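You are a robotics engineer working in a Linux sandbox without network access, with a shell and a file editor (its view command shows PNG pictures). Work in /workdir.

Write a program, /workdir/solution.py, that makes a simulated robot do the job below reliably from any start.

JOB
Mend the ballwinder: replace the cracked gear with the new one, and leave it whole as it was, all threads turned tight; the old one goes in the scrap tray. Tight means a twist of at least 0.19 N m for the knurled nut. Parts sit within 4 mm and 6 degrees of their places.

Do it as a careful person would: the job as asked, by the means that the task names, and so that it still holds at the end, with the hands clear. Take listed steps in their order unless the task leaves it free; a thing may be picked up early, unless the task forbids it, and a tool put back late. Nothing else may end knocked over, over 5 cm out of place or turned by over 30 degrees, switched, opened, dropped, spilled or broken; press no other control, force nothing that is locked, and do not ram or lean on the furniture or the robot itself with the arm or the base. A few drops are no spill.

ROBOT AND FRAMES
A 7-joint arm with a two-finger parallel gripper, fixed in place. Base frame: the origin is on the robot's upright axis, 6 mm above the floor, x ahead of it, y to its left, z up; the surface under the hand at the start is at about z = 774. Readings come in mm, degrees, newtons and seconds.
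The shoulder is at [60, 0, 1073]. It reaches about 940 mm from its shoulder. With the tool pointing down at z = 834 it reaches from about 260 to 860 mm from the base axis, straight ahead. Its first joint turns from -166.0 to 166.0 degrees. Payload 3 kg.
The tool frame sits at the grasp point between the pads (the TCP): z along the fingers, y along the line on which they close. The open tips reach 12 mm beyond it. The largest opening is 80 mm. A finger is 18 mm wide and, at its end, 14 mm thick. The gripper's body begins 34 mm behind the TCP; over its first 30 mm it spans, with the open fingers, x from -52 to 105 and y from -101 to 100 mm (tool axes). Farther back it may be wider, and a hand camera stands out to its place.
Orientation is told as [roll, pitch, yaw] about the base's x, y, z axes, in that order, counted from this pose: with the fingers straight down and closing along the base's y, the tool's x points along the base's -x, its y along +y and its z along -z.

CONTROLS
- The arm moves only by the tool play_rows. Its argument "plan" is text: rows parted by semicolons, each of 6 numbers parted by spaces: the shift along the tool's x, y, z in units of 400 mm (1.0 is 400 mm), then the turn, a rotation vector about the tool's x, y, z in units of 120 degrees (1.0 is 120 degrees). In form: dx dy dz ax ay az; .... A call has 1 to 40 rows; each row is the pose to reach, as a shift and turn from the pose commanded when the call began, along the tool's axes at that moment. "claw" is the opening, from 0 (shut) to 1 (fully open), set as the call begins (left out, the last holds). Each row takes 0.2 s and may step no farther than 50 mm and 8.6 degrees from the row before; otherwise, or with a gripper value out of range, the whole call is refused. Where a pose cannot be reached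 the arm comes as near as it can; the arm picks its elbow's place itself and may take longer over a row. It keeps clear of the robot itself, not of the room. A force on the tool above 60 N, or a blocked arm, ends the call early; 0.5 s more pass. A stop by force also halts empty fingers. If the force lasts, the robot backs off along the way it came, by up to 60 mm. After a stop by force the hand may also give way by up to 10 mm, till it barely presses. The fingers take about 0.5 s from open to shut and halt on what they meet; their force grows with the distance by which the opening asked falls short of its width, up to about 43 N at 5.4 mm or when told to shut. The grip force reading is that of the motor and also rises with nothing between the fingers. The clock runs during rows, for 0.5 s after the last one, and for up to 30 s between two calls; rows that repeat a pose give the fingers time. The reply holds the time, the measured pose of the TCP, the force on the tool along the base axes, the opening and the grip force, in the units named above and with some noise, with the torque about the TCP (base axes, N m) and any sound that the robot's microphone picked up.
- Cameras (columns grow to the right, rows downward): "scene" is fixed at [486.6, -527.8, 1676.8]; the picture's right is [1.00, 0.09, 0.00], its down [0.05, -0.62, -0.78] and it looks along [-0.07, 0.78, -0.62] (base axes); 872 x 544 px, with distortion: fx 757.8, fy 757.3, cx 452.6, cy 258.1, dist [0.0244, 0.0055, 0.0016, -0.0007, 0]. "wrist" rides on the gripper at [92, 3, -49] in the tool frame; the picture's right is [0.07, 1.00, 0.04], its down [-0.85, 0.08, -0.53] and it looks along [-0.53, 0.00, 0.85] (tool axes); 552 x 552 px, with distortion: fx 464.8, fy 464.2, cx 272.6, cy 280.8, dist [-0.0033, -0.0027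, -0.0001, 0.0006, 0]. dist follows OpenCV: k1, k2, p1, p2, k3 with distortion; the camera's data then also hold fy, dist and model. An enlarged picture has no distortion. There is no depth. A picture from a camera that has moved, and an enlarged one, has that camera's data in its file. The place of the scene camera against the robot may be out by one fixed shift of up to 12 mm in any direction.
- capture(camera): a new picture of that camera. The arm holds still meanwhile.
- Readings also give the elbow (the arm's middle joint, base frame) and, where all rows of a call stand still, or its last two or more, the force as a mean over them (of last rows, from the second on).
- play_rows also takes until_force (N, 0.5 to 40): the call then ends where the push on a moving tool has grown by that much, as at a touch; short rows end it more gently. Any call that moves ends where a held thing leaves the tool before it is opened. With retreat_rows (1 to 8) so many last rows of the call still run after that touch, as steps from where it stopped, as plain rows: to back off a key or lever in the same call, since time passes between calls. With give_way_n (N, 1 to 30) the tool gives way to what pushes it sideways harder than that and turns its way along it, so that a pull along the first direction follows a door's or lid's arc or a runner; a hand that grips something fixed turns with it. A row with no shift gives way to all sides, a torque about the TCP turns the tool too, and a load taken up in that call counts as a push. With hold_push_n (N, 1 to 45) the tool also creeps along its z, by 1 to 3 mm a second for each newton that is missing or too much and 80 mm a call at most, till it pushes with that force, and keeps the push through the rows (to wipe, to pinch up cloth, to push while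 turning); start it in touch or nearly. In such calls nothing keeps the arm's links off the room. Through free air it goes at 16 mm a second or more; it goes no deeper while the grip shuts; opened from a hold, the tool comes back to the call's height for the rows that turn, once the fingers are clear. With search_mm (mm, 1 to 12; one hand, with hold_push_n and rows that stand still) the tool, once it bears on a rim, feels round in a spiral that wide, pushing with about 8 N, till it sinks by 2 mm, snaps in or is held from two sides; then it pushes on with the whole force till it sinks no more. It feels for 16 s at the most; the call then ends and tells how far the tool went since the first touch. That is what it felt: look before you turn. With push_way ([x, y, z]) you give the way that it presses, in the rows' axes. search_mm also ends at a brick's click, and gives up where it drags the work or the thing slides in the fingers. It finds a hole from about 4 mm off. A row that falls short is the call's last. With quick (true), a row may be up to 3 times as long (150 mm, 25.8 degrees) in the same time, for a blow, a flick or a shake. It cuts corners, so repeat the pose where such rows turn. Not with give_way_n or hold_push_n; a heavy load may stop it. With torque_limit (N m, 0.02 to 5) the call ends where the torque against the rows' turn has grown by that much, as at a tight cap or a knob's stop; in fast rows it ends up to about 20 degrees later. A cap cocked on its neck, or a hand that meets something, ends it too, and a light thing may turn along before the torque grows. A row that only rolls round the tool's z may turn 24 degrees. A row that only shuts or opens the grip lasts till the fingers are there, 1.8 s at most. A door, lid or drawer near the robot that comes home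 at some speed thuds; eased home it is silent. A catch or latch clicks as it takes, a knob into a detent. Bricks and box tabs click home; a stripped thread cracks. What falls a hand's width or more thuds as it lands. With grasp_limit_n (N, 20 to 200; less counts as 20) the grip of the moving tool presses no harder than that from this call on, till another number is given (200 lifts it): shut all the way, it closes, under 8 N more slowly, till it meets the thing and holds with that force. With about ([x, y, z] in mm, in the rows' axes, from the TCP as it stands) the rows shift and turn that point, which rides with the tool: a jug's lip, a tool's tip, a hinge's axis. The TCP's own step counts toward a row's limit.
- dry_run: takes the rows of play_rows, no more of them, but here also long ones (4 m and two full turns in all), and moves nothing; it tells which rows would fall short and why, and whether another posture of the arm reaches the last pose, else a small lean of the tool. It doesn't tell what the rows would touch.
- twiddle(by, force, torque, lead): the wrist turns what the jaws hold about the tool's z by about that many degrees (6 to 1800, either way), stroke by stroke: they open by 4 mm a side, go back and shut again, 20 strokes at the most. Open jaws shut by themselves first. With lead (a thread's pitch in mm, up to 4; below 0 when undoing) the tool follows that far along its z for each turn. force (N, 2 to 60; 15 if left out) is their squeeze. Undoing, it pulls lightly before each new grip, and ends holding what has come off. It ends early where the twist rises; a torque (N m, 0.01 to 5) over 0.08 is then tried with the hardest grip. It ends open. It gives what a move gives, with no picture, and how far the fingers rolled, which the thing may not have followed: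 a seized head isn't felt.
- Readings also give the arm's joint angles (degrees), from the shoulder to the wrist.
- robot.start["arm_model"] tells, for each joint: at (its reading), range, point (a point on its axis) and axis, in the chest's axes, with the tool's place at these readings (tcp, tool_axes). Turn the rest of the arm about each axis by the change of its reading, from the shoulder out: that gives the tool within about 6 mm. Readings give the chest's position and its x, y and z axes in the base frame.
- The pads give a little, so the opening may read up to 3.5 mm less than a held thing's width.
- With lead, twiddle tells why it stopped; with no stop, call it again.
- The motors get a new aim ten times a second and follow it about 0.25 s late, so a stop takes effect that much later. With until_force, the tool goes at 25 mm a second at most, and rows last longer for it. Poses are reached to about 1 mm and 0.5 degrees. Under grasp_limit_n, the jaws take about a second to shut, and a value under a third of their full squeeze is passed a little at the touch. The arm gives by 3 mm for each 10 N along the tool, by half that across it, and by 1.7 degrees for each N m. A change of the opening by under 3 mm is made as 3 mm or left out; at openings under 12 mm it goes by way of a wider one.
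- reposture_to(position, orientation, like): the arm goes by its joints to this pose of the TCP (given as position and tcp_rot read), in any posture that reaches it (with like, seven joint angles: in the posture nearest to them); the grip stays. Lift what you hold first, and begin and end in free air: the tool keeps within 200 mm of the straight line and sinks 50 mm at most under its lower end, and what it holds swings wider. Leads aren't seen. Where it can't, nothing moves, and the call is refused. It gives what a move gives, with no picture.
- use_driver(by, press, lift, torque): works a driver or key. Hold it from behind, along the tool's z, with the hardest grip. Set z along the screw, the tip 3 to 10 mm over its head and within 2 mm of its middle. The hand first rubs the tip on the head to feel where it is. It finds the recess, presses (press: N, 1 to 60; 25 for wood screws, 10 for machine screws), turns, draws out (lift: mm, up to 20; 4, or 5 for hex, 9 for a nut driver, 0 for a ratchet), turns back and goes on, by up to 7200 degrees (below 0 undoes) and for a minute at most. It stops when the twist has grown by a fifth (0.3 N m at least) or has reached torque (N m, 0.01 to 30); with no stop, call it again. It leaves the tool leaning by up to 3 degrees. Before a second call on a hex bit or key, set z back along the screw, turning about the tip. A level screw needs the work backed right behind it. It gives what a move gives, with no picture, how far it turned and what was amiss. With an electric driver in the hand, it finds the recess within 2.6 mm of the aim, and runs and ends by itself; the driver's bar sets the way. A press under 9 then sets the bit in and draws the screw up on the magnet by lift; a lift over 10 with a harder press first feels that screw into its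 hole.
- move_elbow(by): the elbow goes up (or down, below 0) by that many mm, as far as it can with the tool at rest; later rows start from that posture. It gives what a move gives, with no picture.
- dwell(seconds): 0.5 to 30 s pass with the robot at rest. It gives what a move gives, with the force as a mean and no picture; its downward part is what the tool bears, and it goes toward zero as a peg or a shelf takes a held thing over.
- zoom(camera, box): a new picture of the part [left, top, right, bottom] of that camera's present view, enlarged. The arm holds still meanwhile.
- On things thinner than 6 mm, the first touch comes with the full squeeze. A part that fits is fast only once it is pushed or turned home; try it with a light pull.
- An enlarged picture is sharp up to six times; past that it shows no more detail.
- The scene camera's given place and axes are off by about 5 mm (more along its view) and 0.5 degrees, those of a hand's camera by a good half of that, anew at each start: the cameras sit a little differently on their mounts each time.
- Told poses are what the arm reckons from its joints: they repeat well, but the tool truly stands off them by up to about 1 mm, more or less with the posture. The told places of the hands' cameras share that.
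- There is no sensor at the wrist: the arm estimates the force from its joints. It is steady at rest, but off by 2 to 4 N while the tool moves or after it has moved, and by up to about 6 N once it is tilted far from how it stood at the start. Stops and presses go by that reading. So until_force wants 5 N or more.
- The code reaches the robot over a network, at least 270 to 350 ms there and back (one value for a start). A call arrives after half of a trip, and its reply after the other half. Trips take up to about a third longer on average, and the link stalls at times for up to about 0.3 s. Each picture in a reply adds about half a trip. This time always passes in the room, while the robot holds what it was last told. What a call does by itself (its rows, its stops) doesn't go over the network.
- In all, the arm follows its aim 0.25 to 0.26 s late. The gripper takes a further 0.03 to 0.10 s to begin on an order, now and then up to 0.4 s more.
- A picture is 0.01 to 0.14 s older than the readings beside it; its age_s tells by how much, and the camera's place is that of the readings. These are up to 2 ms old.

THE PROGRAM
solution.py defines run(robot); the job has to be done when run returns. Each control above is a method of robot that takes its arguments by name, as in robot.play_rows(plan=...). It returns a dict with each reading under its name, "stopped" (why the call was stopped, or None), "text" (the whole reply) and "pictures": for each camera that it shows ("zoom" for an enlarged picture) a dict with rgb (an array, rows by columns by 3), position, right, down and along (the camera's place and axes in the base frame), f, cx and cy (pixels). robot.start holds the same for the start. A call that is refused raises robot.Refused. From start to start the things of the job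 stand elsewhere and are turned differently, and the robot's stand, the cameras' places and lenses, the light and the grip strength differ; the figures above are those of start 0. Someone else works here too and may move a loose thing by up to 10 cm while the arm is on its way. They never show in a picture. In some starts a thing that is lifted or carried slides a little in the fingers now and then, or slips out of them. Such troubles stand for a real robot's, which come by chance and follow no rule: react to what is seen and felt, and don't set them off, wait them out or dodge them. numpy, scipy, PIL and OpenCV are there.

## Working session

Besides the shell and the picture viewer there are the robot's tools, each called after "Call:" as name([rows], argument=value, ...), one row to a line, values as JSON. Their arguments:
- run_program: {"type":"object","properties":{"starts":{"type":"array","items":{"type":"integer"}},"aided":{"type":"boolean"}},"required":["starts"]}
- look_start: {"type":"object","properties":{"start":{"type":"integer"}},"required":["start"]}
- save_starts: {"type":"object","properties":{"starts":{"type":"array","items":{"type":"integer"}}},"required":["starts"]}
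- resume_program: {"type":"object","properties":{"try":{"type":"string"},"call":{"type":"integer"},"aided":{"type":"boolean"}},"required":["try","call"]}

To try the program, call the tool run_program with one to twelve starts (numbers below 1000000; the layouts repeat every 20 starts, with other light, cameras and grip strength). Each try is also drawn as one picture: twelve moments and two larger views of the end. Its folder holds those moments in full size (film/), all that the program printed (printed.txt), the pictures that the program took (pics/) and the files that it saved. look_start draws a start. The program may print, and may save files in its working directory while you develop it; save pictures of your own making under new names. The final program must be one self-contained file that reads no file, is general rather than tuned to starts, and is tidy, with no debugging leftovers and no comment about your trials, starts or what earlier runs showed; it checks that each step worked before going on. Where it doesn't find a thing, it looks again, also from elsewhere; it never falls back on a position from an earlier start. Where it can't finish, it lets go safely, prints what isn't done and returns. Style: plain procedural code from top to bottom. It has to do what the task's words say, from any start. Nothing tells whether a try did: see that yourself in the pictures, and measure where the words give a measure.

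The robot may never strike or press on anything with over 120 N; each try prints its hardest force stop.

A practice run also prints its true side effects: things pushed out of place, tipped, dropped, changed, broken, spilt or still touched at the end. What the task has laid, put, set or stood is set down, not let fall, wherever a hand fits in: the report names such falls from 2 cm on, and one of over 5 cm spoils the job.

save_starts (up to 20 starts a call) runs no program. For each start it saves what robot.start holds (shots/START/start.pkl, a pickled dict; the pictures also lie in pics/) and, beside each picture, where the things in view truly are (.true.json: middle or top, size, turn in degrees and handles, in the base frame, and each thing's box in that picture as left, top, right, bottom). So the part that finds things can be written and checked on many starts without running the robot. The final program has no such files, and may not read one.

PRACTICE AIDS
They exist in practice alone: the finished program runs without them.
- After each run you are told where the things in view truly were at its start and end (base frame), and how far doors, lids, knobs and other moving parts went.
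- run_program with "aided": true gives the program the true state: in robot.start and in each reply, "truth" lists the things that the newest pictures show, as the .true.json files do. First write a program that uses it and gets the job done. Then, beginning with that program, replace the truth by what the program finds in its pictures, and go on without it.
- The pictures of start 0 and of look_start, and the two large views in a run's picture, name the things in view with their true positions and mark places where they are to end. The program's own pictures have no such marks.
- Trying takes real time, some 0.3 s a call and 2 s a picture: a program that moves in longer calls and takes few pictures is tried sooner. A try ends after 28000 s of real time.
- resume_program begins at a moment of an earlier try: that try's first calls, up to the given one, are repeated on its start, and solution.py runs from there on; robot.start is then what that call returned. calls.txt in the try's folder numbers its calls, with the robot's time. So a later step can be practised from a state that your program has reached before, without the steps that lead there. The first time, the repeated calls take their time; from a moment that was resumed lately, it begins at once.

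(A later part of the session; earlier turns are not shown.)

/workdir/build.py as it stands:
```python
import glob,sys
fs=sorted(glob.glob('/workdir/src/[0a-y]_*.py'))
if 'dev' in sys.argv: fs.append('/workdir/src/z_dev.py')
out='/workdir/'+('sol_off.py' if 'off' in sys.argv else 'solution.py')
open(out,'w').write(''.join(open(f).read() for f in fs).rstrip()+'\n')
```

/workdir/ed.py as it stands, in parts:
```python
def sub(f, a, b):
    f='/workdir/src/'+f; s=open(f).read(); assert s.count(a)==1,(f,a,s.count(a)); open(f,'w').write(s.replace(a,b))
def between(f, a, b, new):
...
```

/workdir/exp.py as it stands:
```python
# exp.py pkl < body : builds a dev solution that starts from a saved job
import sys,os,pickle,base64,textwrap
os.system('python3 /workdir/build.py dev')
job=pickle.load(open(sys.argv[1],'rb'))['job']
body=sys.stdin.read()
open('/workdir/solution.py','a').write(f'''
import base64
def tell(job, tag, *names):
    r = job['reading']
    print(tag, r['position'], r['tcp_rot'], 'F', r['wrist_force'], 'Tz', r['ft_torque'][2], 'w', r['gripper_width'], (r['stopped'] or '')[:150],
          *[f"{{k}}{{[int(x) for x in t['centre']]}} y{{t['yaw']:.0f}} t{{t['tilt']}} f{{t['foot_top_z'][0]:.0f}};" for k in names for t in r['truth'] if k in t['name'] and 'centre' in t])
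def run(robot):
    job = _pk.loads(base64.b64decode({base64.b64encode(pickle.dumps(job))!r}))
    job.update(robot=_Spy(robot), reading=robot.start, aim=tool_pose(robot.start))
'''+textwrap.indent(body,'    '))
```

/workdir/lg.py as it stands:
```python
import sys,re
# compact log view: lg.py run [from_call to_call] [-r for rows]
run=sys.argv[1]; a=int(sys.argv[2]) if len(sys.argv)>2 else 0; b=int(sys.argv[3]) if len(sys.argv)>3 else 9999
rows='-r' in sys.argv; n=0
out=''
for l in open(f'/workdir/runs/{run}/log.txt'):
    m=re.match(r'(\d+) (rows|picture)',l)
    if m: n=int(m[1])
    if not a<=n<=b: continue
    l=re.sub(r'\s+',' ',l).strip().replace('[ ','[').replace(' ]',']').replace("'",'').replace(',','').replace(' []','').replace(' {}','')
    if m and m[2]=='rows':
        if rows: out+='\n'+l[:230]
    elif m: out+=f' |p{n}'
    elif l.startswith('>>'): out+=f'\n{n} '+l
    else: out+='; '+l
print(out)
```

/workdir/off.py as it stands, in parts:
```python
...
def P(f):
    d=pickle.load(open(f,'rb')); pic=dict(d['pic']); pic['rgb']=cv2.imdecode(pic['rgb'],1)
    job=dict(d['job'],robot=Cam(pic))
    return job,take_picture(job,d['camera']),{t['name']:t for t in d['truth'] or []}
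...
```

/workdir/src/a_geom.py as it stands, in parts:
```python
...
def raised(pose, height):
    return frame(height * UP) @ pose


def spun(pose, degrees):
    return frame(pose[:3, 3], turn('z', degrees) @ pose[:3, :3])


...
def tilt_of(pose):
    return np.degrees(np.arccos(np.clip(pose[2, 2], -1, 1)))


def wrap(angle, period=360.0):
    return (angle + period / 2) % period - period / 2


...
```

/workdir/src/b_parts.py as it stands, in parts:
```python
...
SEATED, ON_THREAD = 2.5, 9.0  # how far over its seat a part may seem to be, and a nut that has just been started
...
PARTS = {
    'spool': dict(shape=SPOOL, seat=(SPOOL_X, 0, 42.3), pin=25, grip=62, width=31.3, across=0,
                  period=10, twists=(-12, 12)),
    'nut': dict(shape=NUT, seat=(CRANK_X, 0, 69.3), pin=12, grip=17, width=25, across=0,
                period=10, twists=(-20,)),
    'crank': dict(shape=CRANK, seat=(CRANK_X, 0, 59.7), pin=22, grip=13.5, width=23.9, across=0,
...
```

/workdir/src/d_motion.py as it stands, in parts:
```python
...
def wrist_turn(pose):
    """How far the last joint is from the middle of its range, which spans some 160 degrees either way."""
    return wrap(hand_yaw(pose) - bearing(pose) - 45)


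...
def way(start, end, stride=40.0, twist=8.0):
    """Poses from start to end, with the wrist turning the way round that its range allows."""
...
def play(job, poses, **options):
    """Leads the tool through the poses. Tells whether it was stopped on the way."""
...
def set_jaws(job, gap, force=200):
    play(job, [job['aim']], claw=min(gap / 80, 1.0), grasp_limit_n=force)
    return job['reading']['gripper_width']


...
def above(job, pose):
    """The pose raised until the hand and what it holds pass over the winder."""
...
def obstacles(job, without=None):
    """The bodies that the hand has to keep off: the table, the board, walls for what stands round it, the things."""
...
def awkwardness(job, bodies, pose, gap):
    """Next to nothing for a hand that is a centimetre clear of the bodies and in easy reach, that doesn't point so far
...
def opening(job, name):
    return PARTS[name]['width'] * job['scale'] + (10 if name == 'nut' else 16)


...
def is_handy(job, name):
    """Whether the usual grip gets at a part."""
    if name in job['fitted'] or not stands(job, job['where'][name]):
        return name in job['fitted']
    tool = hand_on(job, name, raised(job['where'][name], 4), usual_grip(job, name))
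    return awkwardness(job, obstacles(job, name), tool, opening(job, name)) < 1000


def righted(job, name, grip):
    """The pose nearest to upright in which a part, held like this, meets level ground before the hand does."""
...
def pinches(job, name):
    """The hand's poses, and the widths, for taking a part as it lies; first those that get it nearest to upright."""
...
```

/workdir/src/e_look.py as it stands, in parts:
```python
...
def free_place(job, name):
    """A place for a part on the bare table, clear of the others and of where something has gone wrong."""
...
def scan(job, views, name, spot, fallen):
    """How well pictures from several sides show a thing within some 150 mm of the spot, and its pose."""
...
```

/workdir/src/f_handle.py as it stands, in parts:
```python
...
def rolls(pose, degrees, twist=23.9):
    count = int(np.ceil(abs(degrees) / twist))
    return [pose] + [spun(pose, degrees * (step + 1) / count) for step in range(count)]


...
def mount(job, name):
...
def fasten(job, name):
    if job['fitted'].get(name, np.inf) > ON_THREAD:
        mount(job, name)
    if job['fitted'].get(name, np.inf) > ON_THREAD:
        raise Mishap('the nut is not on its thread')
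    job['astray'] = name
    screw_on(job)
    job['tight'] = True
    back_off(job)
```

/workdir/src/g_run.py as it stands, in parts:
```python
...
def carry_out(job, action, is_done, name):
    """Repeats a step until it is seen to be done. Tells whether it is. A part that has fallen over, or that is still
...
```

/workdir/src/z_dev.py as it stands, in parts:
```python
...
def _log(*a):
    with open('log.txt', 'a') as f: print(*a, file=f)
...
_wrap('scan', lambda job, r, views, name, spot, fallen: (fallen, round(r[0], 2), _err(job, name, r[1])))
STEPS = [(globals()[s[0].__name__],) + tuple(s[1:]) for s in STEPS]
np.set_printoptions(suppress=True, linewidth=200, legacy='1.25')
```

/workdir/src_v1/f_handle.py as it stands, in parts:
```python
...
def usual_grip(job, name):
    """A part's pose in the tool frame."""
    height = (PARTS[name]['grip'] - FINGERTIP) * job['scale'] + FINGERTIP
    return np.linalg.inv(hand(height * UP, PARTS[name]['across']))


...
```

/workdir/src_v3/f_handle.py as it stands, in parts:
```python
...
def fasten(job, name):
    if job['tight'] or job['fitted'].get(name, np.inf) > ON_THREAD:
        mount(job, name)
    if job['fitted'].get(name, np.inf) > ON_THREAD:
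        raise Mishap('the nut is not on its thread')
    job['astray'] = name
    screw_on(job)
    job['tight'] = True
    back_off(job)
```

```bash
cd /workdir && cat > /tmp/e2.py <<'EOF'
import sys; sys.path.insert(0,'/workdir')
from ed import *
sub('f_handle.py',"""    if job['fitted'].get(name, np.inf) > ON_THREAD:
        mount(job, name)""","""    if job['tight'] or job['fitted'].get(name, np.inf) > ON_THREAD:
        job['tight'] = False
        mount(job, name)""")
sub('z_dev.py',"STEPS = [","""DROPS = []
_travel = travel
def travel(job, goal, **options):
    import sys
    callers = {f.f_code.co_name for f in (sys._getframe(1), sys._getframe(2))}
    for d in DROPS:
        if job['held'] == d[0] and d[1] in callers:
            DROPS.remove(d)
            _travel(job, job['aim'])
            poses = way(job['aim'], above(job, goal), 20); k = int(d[2] * len(poses))
            _log('   TESTDROP', d)
            if k: play(job, poses[:k])
            play(job, (poses[k:] + poses[-1:] * 3)[:3], claw=1.0)
            set_jaws(job, 0)
    return _travel(job, goal, **options)
STEPS = [""")
EOF
python3 /tmp/e2.py && python3 build.py dev && python3 -c "import solution" && cat > /tmp/t.py <<'EOF'
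import sys; sys.path.insert(0,'/workdir')
from t9 import *
L=[P(f'runs/025_start8/p{n:03d}.pkl') for n in (2,4,6)]; job=L[-1][0]; views=[l[1] for l in L]
job['failed']=[]
pts=[v['told'][:3,3]+v['told'][:3,2]*(job['board'][2,3]-v['told'][2,3])/v['told'][2,2] for v in views]
q,p=scan(job,views,'spool',np.median(pts,0),True); job['where']['spool']=p
t0=time.time(); c=pinches(job,'spool'); print(len(c),time.time()-t0)
for tool,w in c[:6]:
    g=np.linalg.inv(tool)@p
    print(tool[:3,3].round(),round(180-tilt_of(tool)),tool[2,:2].round(2),round(wrist_turn(tool)),round(tilt_of(righted(job,'spool',g))),round(awkwardness(job,obstacles(job),tool,48)))
for n in PARTS:
    if n in job['where']: print(n,is_handy(job,n),(np.linalg.inv(job['board'])@free_place(job,n))[:3,3].round(),tilt_of(righted(job,n,usual_grip(job,n))))
EOF
python3 /tmp/t.py
```

```text
468 3.1151487827301025
[420. 389. 807.] 28 [-0.47  0.01] 6 10 12
[422. 372. 805.] 28 [-0.47  0.01] 8 10 25
[420. 390. 807.] 23 [-0.39  0.01] 6 15 11
[422. 372. 805.] 23 [-0.39  0.01] 8 15 20
[420. 390. 808.] 18 [-0.3   0.01] 6 20 11
[418. 389. 807.] 31 [-0.45 -0.25] 4 10 74
spool False [ 285. -190.  -24.] 0.0
nut True [-305. -190.  -24.] 0.0
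crank True [-305. -225.  -24.] 0.0
cover True [-250. -190.  -24.] 0.0
old gear True [ 280. -190.  -24.] 0.0
new gear True [ 280. -190.  -24.] 0.0
```

Call:
run_program(starts=[8,10,3,6], aided=true)

```text
start 8: the program ran to its end; ended at 785 s after 360 calls; force stops 0; side effects: none; picture: runs/026_start8/film.png
truly, at the start (base frame, mm): ballwinder base middle [226.0, 609.0, 845.0], turned -21.0 degrees; large gear middle [169.0, 630.0, 847.0], turned -21.0 degrees; new gear middle [453.0, 526.0, 815.0], turned 16.0 degrees; gear cover middle [215.0, 613.0, 851.0], turned -21.0 degrees; winding spool middle [260.0, 596.0, 886.0], turned -21.0 degrees; crank middle [148.0, 638.0, 882.0], turned 159.0 degrees; knurled nut middle [169.0, 630.0, 882.0], turned -21.0 degrees; scrap top [60.0, 691.0, 808.0], turned -122.0 degrees; purple project board middle [289.0, 632.0, 792.0], turned -8.0 degrees; scrap tray middle [60.0, 691.0, 814.0], turned -122.0 degrees
truly, at the end (base frame, mm): ballwinder base middle [225.0, 610.0, 845.0], turned -21.0 degrees; large gear middle [169.0, 632.0, 847.0], turned -20.0 degrees; gear cover middle [214.0, 615.0, 851.0], turned -21.0 degrees; winding spool middle [259.0, 598.0, 886.0], turned -20.0 degrees; crank middle [148.0, 639.0, 882.0], turned 159.0 degrees; knurled nut middle [169.0, 632.0, 882.0], turned 0.0 degrees; cracked gear middle [60.0, 695.0, 819.0], turned -14.0 degrees; scrap top [61.0, 693.0, 808.0], turned -123.0 degrees; scrap tray middle [61.0, 693.0, 814.0], turned -123.0 degrees; purple project board middle [290.0, 634.0, 792.0], turned -8.0 degrees; ballwinder leaflet middle [193.0, 950.0, 913.0], turned -5.0 degrees; iron heat dial middle [-109.0, 838.0, 860.0],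 turned to 0.0 degrees (shut 0.0, open 270.0); iron middle [-110.0, 823.0, 856.0], turned 85.0 degrees; starch bottle trigger middle [427.0, 957.0, 961.0], turned to -0.0 degrees (shut 0.0, open 20.0); tape measure middle [498.0, 795.0, 812.0], turned -23.0 degrees
truly, parts that move: iron heat dial turns from 0 (shut) to 270 (open) degrees: 0 at the start, 0 to 0 on the way, 0 at the end; starch bottle trigger turns from 0 (shut) to 20 (open) degrees: -0 at the start, -0 to -0 on the way, -0 at the end; bobbin winder start key slides from 0 (shut) to 2 (open) mm: -0 at the start, -0 to -0 on the way, -0 at the end; presser foot lever turns from 0 (shut) to 50 (open) degrees: 48 at the start, 48 to 48 on the way, 48 at the end
scale 1.003 true 1.006 err [-0.8 -0.6  0.9] yaw 0.4 mount [-1.6 -1.9  3.1  0.5  0.2 -0.3] board [ 0. -1.] 0.1 [599. 221.] [598.0, 217.0, 24.0]
The ballwinder is mended and the cracked gear is in the scrap tray.

start 10: the program ran to its end; ended at 767 s after 324 calls; force stops 0; side effects: none; picture: runs/026_start10/film.png
truly, at the start (base frame, mm): ballwinder base middle [580.0, 473.0, 853.0], turned -23.0 degrees; large gear middle [523.0, 497.0, 855.0], turned -23.0 degrees; new gear middle [671.0, 281.0, 823.0], turned -86.0 degrees; gear cover middle [569.0, 478.0, 859.0], turned -23.0 degrees; winding spool middle [614.0, 458.0, 896.0], turned -23.0 degrees; crank middle [502.0, 507.0, 891.0], turned 157.0 degrees; knurled nut middle [523.0, 497.0, 892.0], turned -23.0 degrees; scrap top [477.0, 629.0, 816.0], turned -1.0 degrees
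truly, at the end (base frame, mm): ballwinder base middle [580.0, 472.0, 853.0], turned -23.0 degrees; large gear middle [523.0, 496.0, 855.0], turned -23.0 degrees; gear cover middle [568.0, 477.0, 859.0], turned -22.0 degrees; winding spool middle [615.0, 458.0, 896.0], turned -32.0 degrees; crank middle [502.0, 505.0, 891.0], turned 157.0 degrees; knurled nut middle [523.0, 496.0, 892.0], turned 108.0 degrees; cracked gear middle [477.0, 631.0, 827.0], turned -1.0 degrees; scrap top [477.0, 630.0, 816.0], turned -1.0 degrees; purple project board middle [609.0, 447.0, 800.0], turned -42.0 degrees; scrap tray middle [477.0, 630.0, 822.0], turned -1.0 degrees; ballwinder leaflet middle [739.0, 749.0, 921.0], turned -44.0 degrees; iron heat dial middle [434.0, 853.0, 868.0], turned to 0.0 degrees (shut 0.0, open 270.0); iron middle [424.0, 842.0, 864.0], turned 46.0 degrees
truly, parts that move: iron heat dial turns from 0 (shut) to 270 (open) degrees: 0 at the start, 0 to 0 on the way, 0 at the end; starch bottle trigger turns from 0 (shut) to 20 (open) degrees: -0 at the start, -0 to -0 on the way, -0 at the end; bobbin winder start key slides from 0 (shut) to 2 (open) mm: -0 at the start, -0 to -0 on the way, -0 at the end
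scale 1.031 true 1.033 err [-0.3 -0.3 -0.1] yaw -0.2 mount [ 1.3 -1.   4.6  0.2  0.4 -0.1] board [-1. -2.] 0.8 [589. 225.] [586.0, 220.0, 23.0]
call 190 Trouble: the spool slipped out of the fingers.
The ballwinder is mended and the cracked gear is in the scrap tray.

start 3: the program ran to its end; ended at 891 s after 401 calls; force stops 0; side effects: none; picture: runs/026_start3/film.png
truly, at the start (base frame, mm): ballwinder base middle [215.0, 607.0, 834.0], turned -16.0 degrees; large gear middle [159.0, 622.0, 835.0], turned -16.0 degrees; new gear middle [440.0, 521.0, 804.0], turned 150.0 degrees; gear cover middle [204.0, 610.0, 839.0], turned -16.0 degrees; winding spool middle [250.0, 597.0, 874.0], turned -16.0 degrees; crank middle [137.0, 628.0, 869.0], turned 165.0 degrees; knurled nut middle [159.0, 622.0, 870.0], turned -16.0 degrees; scrap top [17.0, 624.0, 798.0], turned 3.0 degrees; purple project board middle [258.0, 580.0, 782.0], turned 3.0 degrees; scrap tray middle [17.0, 624.0, 803.0], turned 3.0 degrees; starch bottle trigger middle [394.0, 892.0, 951.0], turned to -0.0 degrees (shut 0.0, open 20.0)
truly, at the end (base frame, mm): ballwinder base middle [218.0, 607.0, 834.0], turned -15.0 degrees; large gear middle [161.0, 622.0, 835.0], turned -13.0 degrees; gear cover middle [207.0, 611.0, 839.0], turned -15.0 degrees; winding spool middle [253.0, 598.0, 874.0], turned -18.0 degrees; crank middle [140.0, 627.0, 869.0], turned 166.0 degrees; knurled nut middle [161.0, 623.0, 870.0], turned 10.0 degrees; cracked gear middle [17.0, 624.0, 808.0], turned 0.0 degrees; scrap top [17.0, 624.0, 798.0], turned 3.0 degrees; purple project board middle [258.0, 580.0, 782.0], turned 3.0 degrees; scrap tray middle [17.0, 624.0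, 803.0], turned 3.0 degrees; ballwinder leaflet middle [130.0, 893.0, 903.0], turned 0.0 degrees; iron heat dial middle [-162.0, 756.0, 850.0], turned to 0.0 degrees (shut 0.0, open 270.0); tape measure middle [459.0, 792.0, 804.0], turned -87.0 degrees; iron middle [-162.0, 741.0, 846.0], turned 90.0 degrees; starch bottle middle [415.0, 914.0, 883.0], turned 46.0 degrees
truly, parts that move: starch bottle trigger turns from 0 (shut) to 20 (open) degrees: -0 at the start, -0 to -0 on the way, -0 at the end; iron heat dial turns from 0 (shut) to 270 (open) degrees: 0 at the start, 0 to 0 on the way, 0 at the end
scale 0.978 true 0.983 err [-0.1 -0.3  1. ] yaw 0.7 mount [-1.2  1.3 -1.4 -0.1  0.   0.1] board [-1. -2.] -0.1 [593. 220.] [591.0, 218.0, 23.0]
call 159 Trouble: the fingers did not close on the new gear.
The ballwinder is mended and the cracked gear is in the scrap tray.

start 6: the program ran to its end; ended at 780 s after 348 calls; force stops 0; side effects: none; picture: runs/026_start6/film.png
truly, at the start (base frame, mm): ballwinder base middle [592.0, -48.0, 840.0], turned -104.0 degrees; large gear middle [606.0, 9.0, 841.0], turned -104.0 degrees; new gear middle [568.0, -241.0, 811.0], turned -89.0 degrees; gear cover middle [595.0, -36.0, 845.0], turned -104.0 degrees; winding spool middle [584.0, -82.0, 880.0], turned -104.0 degrees; crank middle [611.0, 31.0, 876.0], turned 76.0 degrees; knurled nut middle [606.0, 9.0, 876.0], turned -104.0 degrees; scrap top [675.0, 155.0, 804.0], turned -89.0 degrees; small orange t-shirt middle [405.0, 359.0, 809.0], its own corners (two of the hem, then the upper outer ends) [[416.0, 281.0, 779.0], [402.0, 352.0, 779.0], [499.0, 416.0, 778.0], [333.0, 299.0, 778.0]], the middle of its top edge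 [421.0, 445.0, 782.0], 20% lying open; scrap tray middle [675.0, 155.0, 810.0], turned -89.0 degrees; iron heat dial middle [753.0, 323.0, 856.0], turned to 0.0 degrees (shut 0.0, open 270.0); iron middle [738.0, 322.0, 853.0], turned 4.0 degrees; coat button middle [567.0, 513.0, 784.0], turned -74.0 degrees
truly, at the end (base frame, mm): ballwinder base middle [594.0, -46.0, 840.0], turned -105.0 degrees; large gear middle [609.0, 10.0, 841.0], turned -105.0 degrees; gear cover middle [598.0, -35.0, 845.0], turned -104.0 degrees; winding spool middle [586.0, -81.0, 880.0], turned -113.0 degrees; crank middle [614.0, 31.0, 876.0], turned 74.0 degrees; knurled nut middle [609.0, 10.0, 876.0], turned -25.0 degrees; cracked gear middle [677.0, 154.0, 814.0], turned -89.0 degrees; scrap top [675.0, 155.0, 804.0], turned -89.0 degrees; purple project board middle [623.0, -81.0, 789.0], turned -89.0 degrees; scrap tray middle [675.0, 155.0, 810.0], turned -89.0 degrees; ballwinder leaflet middle [915.0, 45.0, 910.0], turned -86.0 degrees; iron middle [738.0, 322.0, 853.0], turned 4.0 degrees; starch bottle trigger middle [939.0, -239.0, 957.0], turned to -0.0 degrees (shut 0.0, open 20.0); tape measure middle [836.0, -294.0, 813.0], turned -172.0 degrees
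truly, parts that move: iron heat dial turns from 0 (shut) to 270 (open) degrees: 0 at the start, 0 to 0 on the way, 0 at the end; starch bottle trigger turns from 0 (shut) to 20 (open) degrees: -0 at the start, -0 to -0 on the way, -0 at the end; bobbin winder start key slides from 0 (shut) to 2 (open) mm: -0 at the start, -0 to -0 on the way, -0 at the end
scale 0.974 true 0.978 err [-0.1 -1.   0.6] yaw 0.3 mount [ 1.6  0.1 -5.6 -0.1 -0.  -0.1] board [-1. -1.] 0.2 [583. 228.] [581.0, 226.0, 23.0]
The ballwinder is mended and the cracked gear is in the scrap tray.
```

```bash
cd /workdir && cp -r src src_v4 && python3 lg.py 026_start10 0 260 | cut -c1-400; for s in 8 3 6; do python3 lg.py 026_start$s | grep scan | cut -c1-300; done; cat tw.py tw.sh
```

```text
 |p1 |p2 |p4 |p6 |p8 |p10 |p12 |p14; feel True short by 7.6 |p18 |p20
20 >> seek new gear |p22 |p24 |p26; scan new gear (False 0.69 (tilt 0 0 err array([-0.5 -0.2 0.4])))
26 >> seek tray |p29 |p31 |p33; scan tray (False 0.83 (tilt 0 0 err array([-1.1 1.8 -0.9])))
33 >> park spool
33 >> take spool |p35; match 0.76 [-0.1 0.3 0.3 -0.]; lower 0.0; feel False short by 0.0 |p42; lower 1.8; height_over 1.8; feel False short by 0.0
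46 >> locate spool |p48; match 0.8 [-0.1 0. -0.3 -1.4]
48 >> park nut
48 >> take nut |p51; match 0.69 [0.2 -0. -0.2 0.1]; lower 0.0
54 >> unscrew; feel True short by -6.8; feel False short by 0.0; feel False short by 0.0 |p101; lower 2.6; height_over 2.6; feel False short by 0.0
105 >> locate nut |p107; match 0.71 [-0.1 0.2 -0.1 0.1]
107 >> park crank
107 >> take crank |p110; match 0.62 [0.1 0.7 0.2 0.3]; pose_on_pin crank (0.47 -0.8 array([1.5 -0.2 1.  1.1 -8.7 -1.1])); lower 0.0; feel False short by 0.0 |p117; lower 2.0; height_over 2.0; feel False short by 0.0
121 >> locate crank |p123; match 0.52 [-3.1 1.2 -0.4 0.4]
123 >> park cover
123 >> take cover |p125; match 0.61 [-0.2 0.3 -0.5 -0.]; lower 0.0; feel False short by 0.0 |p132; lower 1.7; height_over 1.7; feel False short by 0.0
136 >> locate cover |p138; match 0.79 [-0.4 -0.2 -0.7 0.1]
138 >> scrap old gear
138 >> take old gear |p140; match 0.71 [-0. -1.1 0.5 -0.1]; lower 0.0; feel False short by 0.0 |p146; match 0.91 [1.4 -0. 0.1 -0.1]; lower 1.3; height_over 1.3; feel False short by 0.0
150 >> locate old gear |p152; match 0.77 [-0.4 -0.3 0.4 -0.2] |p154; match 0.9 [0.4 -0.1 0.2 0.]
154 >> mount new gear
154 >> take new gear |p156; match 0.76 [-0.1 0.5 0.1 -0.7]; lower 0.0; feel False short by 0.0 |p162; match 0.66 [0. 0.2 0. -0.1]
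162 >> slip_on new gear; lower -0.4; height_over -0.4; feel False short by 0.0
166 >> locate new gear |p168; match 0.72 [-0.2 -0. 0.1 0.1]; match 0.67 [-0.3 -0. 0.1 0.1]; pose_on_pin new gear (0.79 0.5 array([-0.  -0.2 0.5 0.  -0.  0.]))
168 >> mount cover
168 >> take cover |p170; match 0.79 [0.2 0.3 0.3 0.]; lower 0.0; feel False short by 0.0 |p176; match 0.53 [0.1 -0.2 0.2 0.1]
176 >> slip_on cover; lower -0.8; height_over -0.8; feel False short by 0.0
181 >> locate cover |p183; match 0.64 [-0.1 -0.1 -0.4 0.2]; match 0.23 [-0.1 0.7 0.4 0.]; pose_on_pin cover (0.82 0.1 array([-0.1 -0.2 0.1 -0.1 0.1 0.1]))
183 >> mount spool
183 >> take spool |p185; match 0.81 [-0.4 0.1 0.2 1.2]; lower 0.0; feel False short by 0.0; INHAND 190 [18.5 -24.2 124.] tilt 0 yaw -93; !! the spool slipped out of the fingers; feel False short by 0.0
193 >> locate spool
193 >> seek spool |p195 |p197 |p199; scan spool (False 0.8 (tilt 0 0 err array([-0.1 -0.3 0.8])))
199 >> mount spool
199 >> take spool |p201; match 0.82 [0.3 0.2 -0.1 -1.1]; lower 0.0; feel False short by 0.0 |p207; match 0.81 [-0.1 0.1 0.1 -0.1]
207 >> slip_on spool; lower 0.3; height_over 0.3; feel False short by 0.0
211 >> locate spool |p213; match 0.81 [0. -0.1 -0.1 0.1]; match 0.67 [-0.1 -0.1 -0. 0.]; pose_on_pin spool (0.81 0.2 array([0.3 0.3 0.3 0.1 -0.1 -0.]))
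213 >> mount crank
213 >> take crank |p216; match 0.64 [0.2 0.1 -0.4 0.1]; lower 0.0; INHAND 220 [-1.3 0.4 4.6] tilt 0 yaw 180; feel False short by 0.0; INHAND 221 [-1.1 -0.3 4.7] tilt 0 yaw 180 |p222; match 0.67 [0.7 -0.3 0.1 0.1]
222 >> slip_on crank; INHAND 223 [-0.8 0.1 2.1] tilt 0 yaw 180; lower 1.0; height_over 1.0; INHAND 224 [-1.2 -0.5 2.1] tilt 0 yaw 180; feel False short by 0.0
227 >> locate crank |p229; match 0.66 [-0.6 0.3 0. 0.]; match 0.56 [-0.6 0.3 0.1 0.]; pose_on_pin crank (0.8 0.7 array([0.1 0.1 2.2 0.6 -7.6 -0.2]))
229 >> mount nut
229 >> take nut |p231; match 0.76 [-0.7 -0.1 0.1 0.4]; lower 0.0; INHAND 235 [-0.4 0.5 2.5] tilt 0 yaw 140; feel False short by 0.0; INHAND 236 [-0.1 0. 3.1] tilt 0 yaw 141 |p237; match 0.74 [-0.2 -0. -0.1 -0.1]
237 >> slip_on nut; lower 4.9; height_over 4.9
238 >> start_nut; feel True short by -6.2; feel False short by 0.0
243 >> locate nut |p245; match 0.58 [0.2 -0.4 0.1 0.1]; match 0.58 [0.2 -0.3 0.1 0.1]; pose_on_pin nut (0.73 4.4 array([0.1 0.3 4.4 0.1 -0.1 -0.]))
245 >> screw_on; lower 0.0
21 >> seek new gear |p23 |p25 |p27; scan new gear (False 0.7 (tilt 0 0 err array([-0.3 0.3 0.6])))
27 >> seek tray |p30 |p32 |p34; scan tray (False 0.89 (tilt 0 0 err array([0.4 -0.4 -0.4])))
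20 >> seek new gear |p22 |p24 |p26; scan new gear (False 0.67 (tilt 1 0 err array([-0.2 0.3 1.5])))
26 >> seek tray |p29 |p31 |p33; scan tray (False 0.91 (tilt 0 0 err array([-1.4 -1.1 0.9])))
164 >> seek new gear |p166 |p168 |p170; scan new gear (False 0.71 (tilt 0 0 err array([-0.2 -0.3 1.2]))) |p172; match 0.73 [0.3 -0.1 0.2 -0.1]
21 >> seek new gear |p23 |p25 |p27; scan new gear (False 0.69 (tilt 0 0 err array([-0.4 -0.7 -0.3])))
27 >> seek tray |p30 |p32 |p34; scan tray (False 0.91 (tilt 0 0 err array([-0.7 -0.3 -1.3])))
import sys,re
# tw.py run from to : nut strokes
a,b=int(sys.argv[2]),int(sys.argv[3]); R=[]
for l in open(f'/workdir/runs/{sys.argv[1]}/log.txt'):
    m=re.match(r"(\d+) rows (\d+) (\{.*?\}) t (\S+) (\[.*?\]) (\[.*?\]) F (\[.*?\]) Tz (\S+) w (\S+) (.*)",l)
    if m and a<=int(m[1])<=b: R.append([eval(x) for x in m.groups()])
for r,q in zip(R,R[1:]):
    if 'torque_limit' in r[2]:
        print(r[0],int(r[2].get('grasp_limit_n',0)),'z',r[4][2],'yaw',r[5][2],'Fz',round(r[6][2]-q[6][2],1),'T',r[7],'dT',round(r[7]-q[7],2),'w',r[8],'stop' if any('stop' in x.lower() for x in r[9]) else '')
python3 /workdir/tw.py $1 $2 $3 | awk '{printf "%s:%s z%d y%d F%d dT%s w%s%s| ", $1,($2==200?"H":"l"),$4*10%1000,$6,$8,$12,$14,($15=="stop"?"S":"")}'; echo
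```

View /workdir/runs/026_start10/film.png

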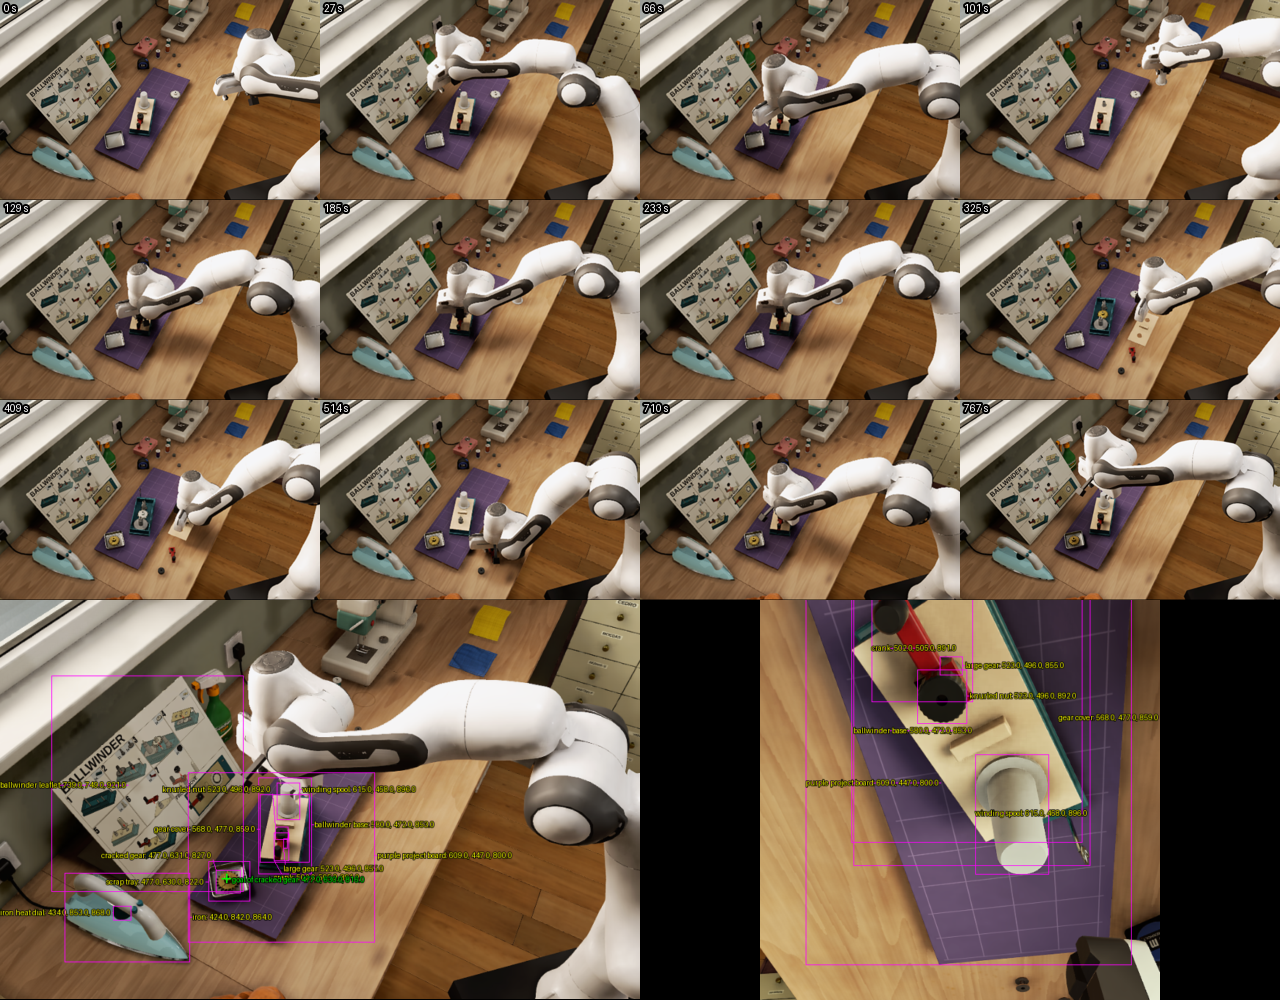

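```bash
cd /workdir && for s in 8 10 3 6; do n=$(wc -l < runs/026_start$s/calls.txt); echo start $s; bash tw.sh 026_start$s $((n-50)) 999; done
```

```text
start 8
312:l z918 y-30 F2 dT-0.05 w26.4| 315:l z916 y-30 F2 dT0.0 w25.7| 318:l z921 y-18 F0 dT0.03 w24.7S| 321:H z920 y-23 F3 dT0.0 w24.5| 324:H z920 y-28 F3 dT0.05 w24.5| 327:H z921 y11 F5 dT-0.04 w24.2| 330:l z920 y-30 F5 dT0.0 w26.2| 333:l z912 y-30 F2 dT0.08 w26.4| 336:l z911 y-30 F1 dT-0.04 w25.2| 339:l z908 y-30 F1 dT-0.19 w24.5| 342:l z912 y-30 F4 dT-0.02 w25.9| 345:l z912 y-30 F4 dT-0.01 w26.4| 348:l z904 y-29 F2 dT0.23 w25.9| 351:H z910 y10 F4 dT0.33 w25.9| 354:H z908 y5 F5 dT0.28 w25.9| 
start 10
276:l z37 y-63 F4 dT0.03 w25.3| 279:l z35 y-63 F4 dT0.02 w25.3| 282:l z28 y-63 F2 dT-0.04 w25.5| 285:l z27 y-63 F3 dT0.02 w25.5| 288:l z22 y-63 F3 dT-0.04 w25.7| 291:l z24 y-63 F2 dT0.01 w25.7| 294:l z17 y-63 F3 dT0.01 w25.7| 297:l z23 y-63 F4 dT0.02 w26.0| 300:l z19 y-63 F3 dT0.02 w26.2| 303:l z12 y-63 F3 dT-0.01 w26.4| 306:l z13 y-38 F0 dT-0.08 w26.2S| 309:H z3 y-43 F3 dT0.22 w25.7| 312:H z3 y-48 F7 dT0.2 w25.7| 315:H z0 y-53 F0 dT0.33 w25.7| 318:H z4 y-57 F4 dT0.44 w25.7| 
start 3
353:l z805 y-28 F2 dT-0.05 w25.1| 356:l z799 y-28 F2 dT-0.03 w24.8| 359:l z802 y-28 F4 dT0.01 w25.7| 362:l z797 y-29 F4 dT-0.02 w24.0| 365:l z793 y-29 F2 dT0.08 w25.4| 368:l z797 y-28 F4 dT0.03 w25.1| 371:l z792 y-29 F4 dT0.0 w24.6| 374:l z796 y-28 F4 dT0.03 w25.7| 377:l z793 y-28 F4 dT0.0 w24.6| 380:l z786 y-28 F2 dT-0.03 w25.4| 383:l z785 y-28 F4 dT0.04 w25.4| 386:l z778 y2 F0 dT-0.15 w24.0S| 389:H z790 y-1 F0 dT0.38 w23.8| 392:H z791 y-6 F6 dT0.21 w23.8| 395:H z790 y-11 F5 dT0.23 w23.8| 
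start 6
300:l z871 y-109 F4 dT0.01 w23.9| 303:l z871 y-109 F5 dT0.0 w24.7| 306:l z865 y-109 F3 dT-0.01 w25.4| 309:l z865 y-109 F3 dT0.02 w25.6| 312:l z863 y-109 F2 dT-0.01 w25.4| 315:l z864 y-109 F5 dT0.0 w24.3| 318:l z864 y-109 F2 dT0.07 w24.1| 321:l z864 y-109 F5 dT0.02 w25.0| 324:l z866 y-109 F4 dT0.01 w25.6| 327:l z860 y-109 F4 dT-0.02 w25.4| 330:l z855 y-109 F2 dT-0.06 w24.7| 333:l z857 y-109 F3 dT0.07 w23.9| 336:l z857 y-83 F0 dT-0.22 w23.9S| 339:H z843 y-87 F6 dT0.41 w23.6| 342:H z843 y-92 F5 dT0.42 w23.6| 
```

```bash
cd /workdir && ls runs/026_start3/p*.pkl | tail -2; tail -8 runs/026_start3/calls.txt; tail -8 runs/026_start8/calls.txt; python3 exp.py $(ls runs/026_start3/p*.pkl | tail -1) <<'EOF'
def ang(tag):
    T = {t['name']: t for t in job['reading']['truth']}
    print(tag, 'nut', T['knurled nut']['yaw'], 'gear', T['large gear']['yaw'], 'base', T['ballwinder base']['yaw'], 'rel', round(wrap(T['knurled nut']['yaw'] - T['large gear']['yaw']), 1))
rest = job['aim']
set_jaws(job, opening(job, 'nut')); ang('start')
for k in range(9):
    play(job, [rest] * 4 + rolls(raised(rest, -2.5), -5, 12), claw=0.0, grasp_limit_n=200)
    loaded = job['reading']; set_jaws(job, opening(job, 'nut'))
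    ang(round(loaded['ft_torque'][2] - job['reading']['ft_torque'][2], 2))
    rest = spun(rest, -5); play(job, [rest])
EOF
```

```text
runs/026_start3/p277.pkl
runs/026_start3/p400.pkl
394 880.0 s play_rows
395 882.2 s play_rows
396 883.8 s play_rows
397 885.9 s play_rows
398 887.0 s play_rows
399 888.4 s play_rows
400 888.8 s capture
401 890.8 s play_rows
353 774.4 s play_rows
354 776.6 s play_rows
355 778.2 s play_rows
356 780.2 s play_rows
357 781.2 s play_rows
358 782.9 s play_rows
359 783.2 s capture
360 785.3 s play_rows
```

Call:
resume_program(try="026_start3", call=396, aided=true)

```text
start 3: the program ran to its end; ended at 930 s after 28 calls; force stops 0; side effects: the hand isn't clear of ww crank; picture: runs/027_start3/film.png
truly, at the start (base frame, mm): ballwinder base middle [215.0, 607.0, 834.0], turned -16.0 degrees; large gear middle [159.0, 622.0, 835.0], turned -16.0 degrees; new gear middle [440.0, 521.0, 804.0], turned 150.0 degrees; gear cover middle [204.0, 610.0, 839.0], turned -16.0 degrees; winding spool middle [250.0, 597.0, 874.0], turned -16.0 degrees; crank middle [137.0, 628.0, 869.0], turned 165.0 degrees; knurled nut middle [159.0, 622.0, 870.0], turned -16.0 degrees; scrap top [17.0, 624.0, 798.0], turned 3.0 degrees; purple project board middle [258.0, 580.0, 782.0], turned 3.0 degrees; scrap tray middle [17.0, 624.0, 803.0], turned 3.0 degrees; starch bottle trigger middle [394.0, 892.0, 951.0], turned to -0.0 degrees (shut 0.0, open 20.0)
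truly, at the end (base frame, mm): ballwinder base middle [215.0, 604.0, 834.0], turned -21.0 degrees; large gear middle [160.0, 625.0, 835.0], turned -20.0 degrees; gear cover middle [205.0, 609.0, 839.0], turned -21.0 degrees; winding spool middle [249.0, 591.0, 874.0], turned -23.0 degrees; crank middle [140.0, 632.0, 869.0], turned 160.0 degrees; knurled nut middle [160.0, 625.0, 870.0], turned -25.0 degrees; cracked gear middle [17.0, 624.0, 808.0], turned 0.0 degrees; scrap top [17.0, 624.0, 798.0], turned 3.0 degrees; purple project board middle [258.0, 580.0, 782.0], turned 3.0 degrees; scrap tray middle [17.0, 624.0, 803.0], turned 3.0 degrees; ballwinder leaflet middle [130.0, 893.0, 903.0], turned 0.0 degrees; iron heat dial middle [-162.0, 756.0, 850.0], turned to 0.0 degrees (shut 0.0, open 270.0); iron middle [-162.0, 741.0, 846.0], turned 90.0 degrees; starch bottle trigger middle [394.0, 892.0, 951.0], turned to -0.0 degrees (shut 0.0, open 20.0); starch bottle middle [415.0, 914.0, 883.0], turned 46.0 degrees; thread spool middle [598.0, 670.0, 795.0], turned 2.0 degrees
truly, parts that move: starch bottle trigger turns from 0 (shut) to 20 (open) degrees: -0 at the start, -0 to -0 on the way, -0 at the end; iron heat dial turns from 0 (shut) to 270 (open) degrees: 0 at the start, 0 to 0 on the way, 0 at the end
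start nut 10.0 gear -13.0 base -15.0 rel 23.0
0.51 nut 6.0 gear -13.0 base -15.0 rel 19.0
0.49 nut 2.0 gear -13.0 base -15.0 rel 15.0
0.51 nut -3.0 gear -14.0 base -15.0 rel 11.0
0.67 nut -7.0 gear -14.0 base -16.0 rel 7.0
0.67 nut -11.0 gear -15.0 base -16.0 rel 4.0
0.71 nut -15.0 gear -15.0 base -16.0 rel 0.0
0.56 nut -19.0 gear -16.0 base -17.0 rel -3.0
0.57 nut -22.0 gear -18.0 base -19.0 rel -4.0
0.6 nut -25.0 gear -20.0 base -21.0 rel -5.0
```

Call:
resume_program(try="026_start8", call=355, aided=true)

```text
start 8: the program ran to its end; ended at 823 s after 28 calls; force stops 0; side effects: the hand isn't clear of ww nut; picture: runs/028_start8/film.png
truly, at the start (base frame, mm): ballwinder base middle [226.0, 609.0, 845.0], turned -21.0 degrees; large gear middle [169.0, 630.0, 847.0], turned -21.0 degrees; new gear middle [453.0, 526.0, 815.0], turned 16.0 degrees; gear cover middle [215.0, 613.0, 851.0], turned -21.0 degrees; winding spool middle [260.0, 596.0, 886.0], turned -21.0 degrees; crank middle [148.0, 638.0, 882.0], turned 159.0 degrees; knurled nut middle [169.0, 630.0, 882.0], turned -21.0 degrees; scrap top [60.0, 691.0, 808.0], turned -122.0 degrees; purple project board middle [289.0, 632.0, 792.0], turned -8.0 degrees; scrap tray middle [60.0, 691.0, 814.0], turned -122.0 degrees
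truly, at the end (base frame, mm): ballwinder base middle [225.0, 611.0, 845.0], turned -21.0 degrees; large gear middle [169.0, 632.0, 847.0], turned -21.0 degrees; gear cover middle [214.0, 616.0, 851.0], turned -21.0 degrees; winding spool middle [259.0, 599.0, 886.0], turned -20.0 degrees; crank middle [148.0, 640.0, 882.0], turned 159.0 degrees; knurled nut middle [169.0, 632.0, 882.0], turned -13.0 degrees; cracked gear middle [60.0, 695.0, 819.0], turned -14.0 degrees; scrap top [61.0, 693.0, 808.0], turned -123.0 degrees; scrap tray middle [61.0, 693.0, 814.0], turned -123.0 degrees; purple project board middle [290.0, 634.0, 792.0], turned -8.0 degrees; ballwinder leaflet middle [193.0, 950.0, 913.0], turned -5.0 degrees; iron heat dial middle [-109.0, 838.0, 860.0], turned to 0.0 degrees (shut 0.0, open 270.0); iron middle [-110.0, 823.0, 856.0], turned 85.0 degrees; small orange t-shirt middle [-204.0, 501.0, 812.0], its own corners (two of the hem, then the upper outer ends) [[-125.0, 498.0, 782.0], [-198.0, 497.0, 782.0], [-244.0, 604.0, 782.0], [-157.0, 420.0, 782.0]], the middle of its top edge [-285.0, 532.0, 786.0], 20% lying open; starch bottle middle [446.0, 933.0, 893.0], turned -52.0 degrees; starch bottle trigger middle [427.0, 957.0, 961.0], turned to -0.0 degrees (shut 0.0, open 20.0)
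truly, parts that move: iron heat dial turns from 0 (shut) to 270 (open) degrees: 0 at the start, 0 to 0 on the way, 0 at the end; starch bottle trigger turns from 0 (shut) to 20 (open) degrees: -0 at the start, -0 to -0 on the way, -0 at the end; bobbin winder start key slides from 0 (shut) to 2 (open) mm: -0 at the start, -0 to -0 on the way, -0 at the end
start nut 0.0 gear -20.0 base -21.0 rel 20.0
0.24 nut 0.0 gear -20.0 base -21.0 rel 20.0
0.18 nut 0.0 gear -20.0 base -21.0 rel 20.0
0.06 nut 0.0 gear -20.0 base -21.0 rel 20.0
0.09 nut 0.0 gear -21.0 base -21.0 rel 21.0
-0.09 nut 0.0 gear -21.0 base -21.0 rel 21.0
0.32 nut -1.0 gear -21.0 base -21.0 rel 20.0
0.39 nut -6.0 gear -21.0 base -21.0 rel 15.0
0.45 nut -10.0 gear -21.0 base -21.0 rel 11.0
0.37 nut -13.0 gear -21.0 base -21.0 rel 8.0
```

```bash
cd /workdir && cat > dt.sh <<'EOF'
# dt.sh run picture first_step last_step "DROPS"
python3 exp.py runs/$1/p$2.pkl <<EOT
DROPS[:] = $5
globals()['screw_on'] = lambda job: None
for step in STEPS[$3:$4]:
    if step[2] == 'nut' and step[0].__name__ == 'fasten': step = (mount, lambda job, name: job['fitted'].get(name, 99) < 9, 'nut')
    ok = carry_out(job, *step); print(step[0].__name__, step[2], ok)
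    if not ok: break
EOT
EOF
for s in 8 10 3 6; do python3 lg.py 026_start$s | grep -m1 "locate cover" | cut -c1-40;  python3 lg.py 026_start$s | grep -m1 "locate nut" | cut -c1-40; done; bash dt.sh 026_start10 138 4 10 "[('old gear','scrap',0.3),('new gear','mount',0.85),('cover','mount',0.5),('spool','mount',0.45),('crank','mount',0.4),('nut','mount',0.75)]"
```

```text
129 >> locate cover |p131; match 0.77 [-
98 >> locate nut |p100; match 0.76 [-0.1
136 >> locate cover |p138; match 0.79 [-
105 >> locate nut |p107; match 0.71 [-0.
136 >> locate cover |p138; match 0.76 [-
105 >> locate nut |p107; match 0.79 [-1.
135 >> locate cover |p137; match 0.76 [-
104 >> locate nut |p106; match 0.8 [-0.9
```

Call:
resume_program(try="026_start10", call=138, aided=true)

```text
start 10: the program crashed; ended at 325 s after 0 calls; force stops 0; side effects: none; picture: runs/029_start10/film.png
truly, at the start (base frame, mm): ballwinder base middle [580.0, 473.0, 853.0], turned -23.0 degrees; large gear middle [523.0, 497.0, 855.0], turned -23.0 degrees; new gear middle [671.0, 281.0, 823.0], turned -86.0 degrees; gear cover middle [569.0, 478.0, 859.0], turned -23.0 degrees; winding spool middle [614.0, 458.0, 896.0], turned -23.0 degrees; crank middle [502.0, 507.0, 891.0], turned 157.0 degrees; knurled nut middle [523.0, 497.0, 892.0], turned -23.0 degrees; scrap top [477.0, 629.0, 816.0], turned -1.0 degrees
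truly, at the end (base frame, mm): ballwinder base middle [580.0, 473.0, 853.0], turned -23.0 degrees; large gear middle [523.0, 497.0, 855.0], turned -25.0 degrees; small gear middle [614.0, 459.0, 854.0], turned -23.0 degrees; new gear middle [671.0, 281.0, 823.0], turned -86.0 degrees; gear cover middle [481.0, 300.0, 796.0], turned -41.0 degrees; crank middle [355.0, 395.0, 807.0], turned 170.0 degrees; knurled nut middle [292.0, 466.0, 797.0], turned 144.0 degrees; cracked gear middle [578.0, 474.0, 838.0], turned -23.0 degrees; scrap top [477.0, 630.0, 816.0], turned -1.0 degrees; purple project board middle [609.0, 447.0, 800.0], turned -42.0 degrees; scrap tray middle [477.0, 630.0, 822.0], turned -1.0 degrees; spare bobbin middle [895.0, 184.0, 794.0], turned -32.0 degrees
truly, parts that move: iron heat dial turns from 0 (shut) to 270 (open) degrees: 0 at the start, 0 to 0 on the way, 0 at the end; starch bottle trigger turns from 0 (shut) to 20 (open) degrees: -0 at the start, -0 to -0 on the way, -0 at the end; bobbin winder start key slides from 0 (shut) to 2 (open) mm: -0 at the start, -0 to -0 on the way, -0 at the end
Traceback (most recent call last):
  File "solution.py", line 1391, in run
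    ok = carry_out(job, *step); print(step[0].__name__, step[2], ok)
  File "solution.py", line 1239, in carry_out
    locate(job, name)
    ~~~~~~^^^^^^^^^^^
  File "solution.py", line 1339, in g
    r = f(job, *a, **k)
  File "solution.py", line 943, in locate
    last = job['where'][name]
           ~~~~~~~~~~~~^^^^^^
KeyError: 'old gear'
```

```bash
cd /workdir && sed -i "s/^DROPS\[:\] = \$5/DROPS[:] = \$5; job['astray'] = None/" dt.sh && bash dt.sh 026_start10 138 4 10 "[('old gear','scrap',0.3),('new gear','mount',0.85),('cover','mount',0.5),('spool','mount',0.45),('crank','mount',0.4),('nut','mount',0.75)]" && tail -8 solution.py | cut -c1-150
```

```text
    job = _pk.loads(base64.b64decode(b'gASVAAkBAAAAAAB9lCiMB3JlYWRpbmeUfZQojAdzdG9wcGVklE6MBHRleHSUWJ8BAAB0aW1lOiAzMjQuNwpwb3NpdGlvbjogWzQ4MC44LCAzMDA
    job.update(robot=_Spy(robot), reading=robot.start, aim=tool_pose(robot.start))
    DROPS[:] = [('old gear','scrap',0.3),('new gear','mount',0.85),('cover','mount',0.5),('spool','mount',0.45),('crank','mount',0.4),('nut','mount',0
    globals()['screw_on'] = lambda job: None
    for step in STEPS[4:10]:
        if step[2] == 'nut' and step[0].__name__ == 'fasten': step = (mount, lambda job, name: job['fitted'].get(name, 99) < 9, 'nut')
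        ok = carry_out(job, *step); print(step[0].__name__, step[2], ok)
        if not ok: break
```

Call:
resume_program(try="026_start10", call=138, aided=true)

```text
start 10: the program ran to its end; ended at 800 s after 141 calls; force stops 0; side effects: ww spool is still touched; picture: runs/030_start10/film.png
truly, at the start (base frame, mm): ballwinder base middle [580.0, 473.0, 853.0], turned -23.0 degrees; large gear middle [523.0, 497.0, 855.0], turned -23.0 degrees; new gear middle [671.0, 281.0, 823.0], turned -86.0 degrees; gear cover middle [569.0, 478.0, 859.0], turned -23.0 degrees; winding spool middle [614.0, 458.0, 896.0], turned -23.0 degrees; crank middle [502.0, 507.0, 891.0], turned 157.0 degrees; knurled nut middle [523.0, 497.0, 892.0], turned -23.0 degrees; scrap top [477.0, 629.0, 816.0], turned -1.0 degrees
truly, at the end (base frame, mm): ballwinder base middle [580.0, 473.0, 853.0], turned -23.0 degrees; large gear middle [523.0, 497.0, 855.0], turned -25.0 degrees; small gear middle [614.0, 459.0, 854.0], turned -23.0 degrees; new gear middle [671.0, 281.0, 823.0], turned -86.0 degrees; gear cover middle [481.0, 300.0, 796.0], turned -41.0 degrees; winding spool middle [624.0, 181.0, 829.0], turned -52.0 degrees; crank middle [355.0, 395.0, 807.0], turned 170.0 degrees; knurled nut middle [292.0, 466.0, 797.0], turned 144.0 degrees; cracked gear middle [710.0, 57.0, 799.0], turned 74.0 degrees; scrap top [477.0, 630.0, 816.0], turned -1.0 degrees; spare bobbin middle [895.0, 184.0, 794.0], turned -32.0 degrees; spare bobbin middle [985.0, 184.0, 794.0], turned -76.0 degrees; thread spool middle [1032.0, 210.0, 813.0], turned -33.0 degrees; thread spool middle [999.0, 279.0, 813.0], turned -99.0 degrees; thread spool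 middle [1080.0, 190.0, 813.0], turned -84.0 degrees; tape measure middle [935.0, 384.0, 820.0], turned -102.0 degrees
truly, parts that move: starch bottle trigger turns from 0 (shut) to 20 (open) degrees: -0 at the start, -0 to -0 on the way, -0 at the end; iron heat dial turns from 0 (shut) to 270 (open) degrees: 0 at the start, 0 to 0 on the way, 0 at the end; presser foot lever turns from 0 (shut) to 50 (open) degrees: 48 at the start, 48 to 48 on the way, 48 at the end; sewing machine start key slides from 0 (shut) to 2 (open) mm: -0 at the start, -0 to -0 on the way, -0 at the end; sewing machine needle bar slides from 0 (shut) to 24 (open) mm: 0 at the start, 0 to 0 on the way, 0 at the end
call 10 Trouble: the old gear slipped out of the fingers.
call 48 Trouble: the fingers were held up over the old gear.
call 70 Trouble: the old gear did not meet the table where it should.
call 76 Trouble: the old gear did not meet the table where it should.
call 82 Trouble: the old gear did not meet the table where it should.
call 88 Trouble: the old gear did not meet the table where it should.
call 94 Trouble: the old gear did not meet the table where it should.
call 100 Trouble: the old gear did not meet the table where it should.
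call 102 Trouble: the old gear slipped out of the fingers.
call 122 Trouble: the fingers were held up over the old gear.
call 141 Trouble: the fingers were held up over the old gear.
scrap old gear False
```

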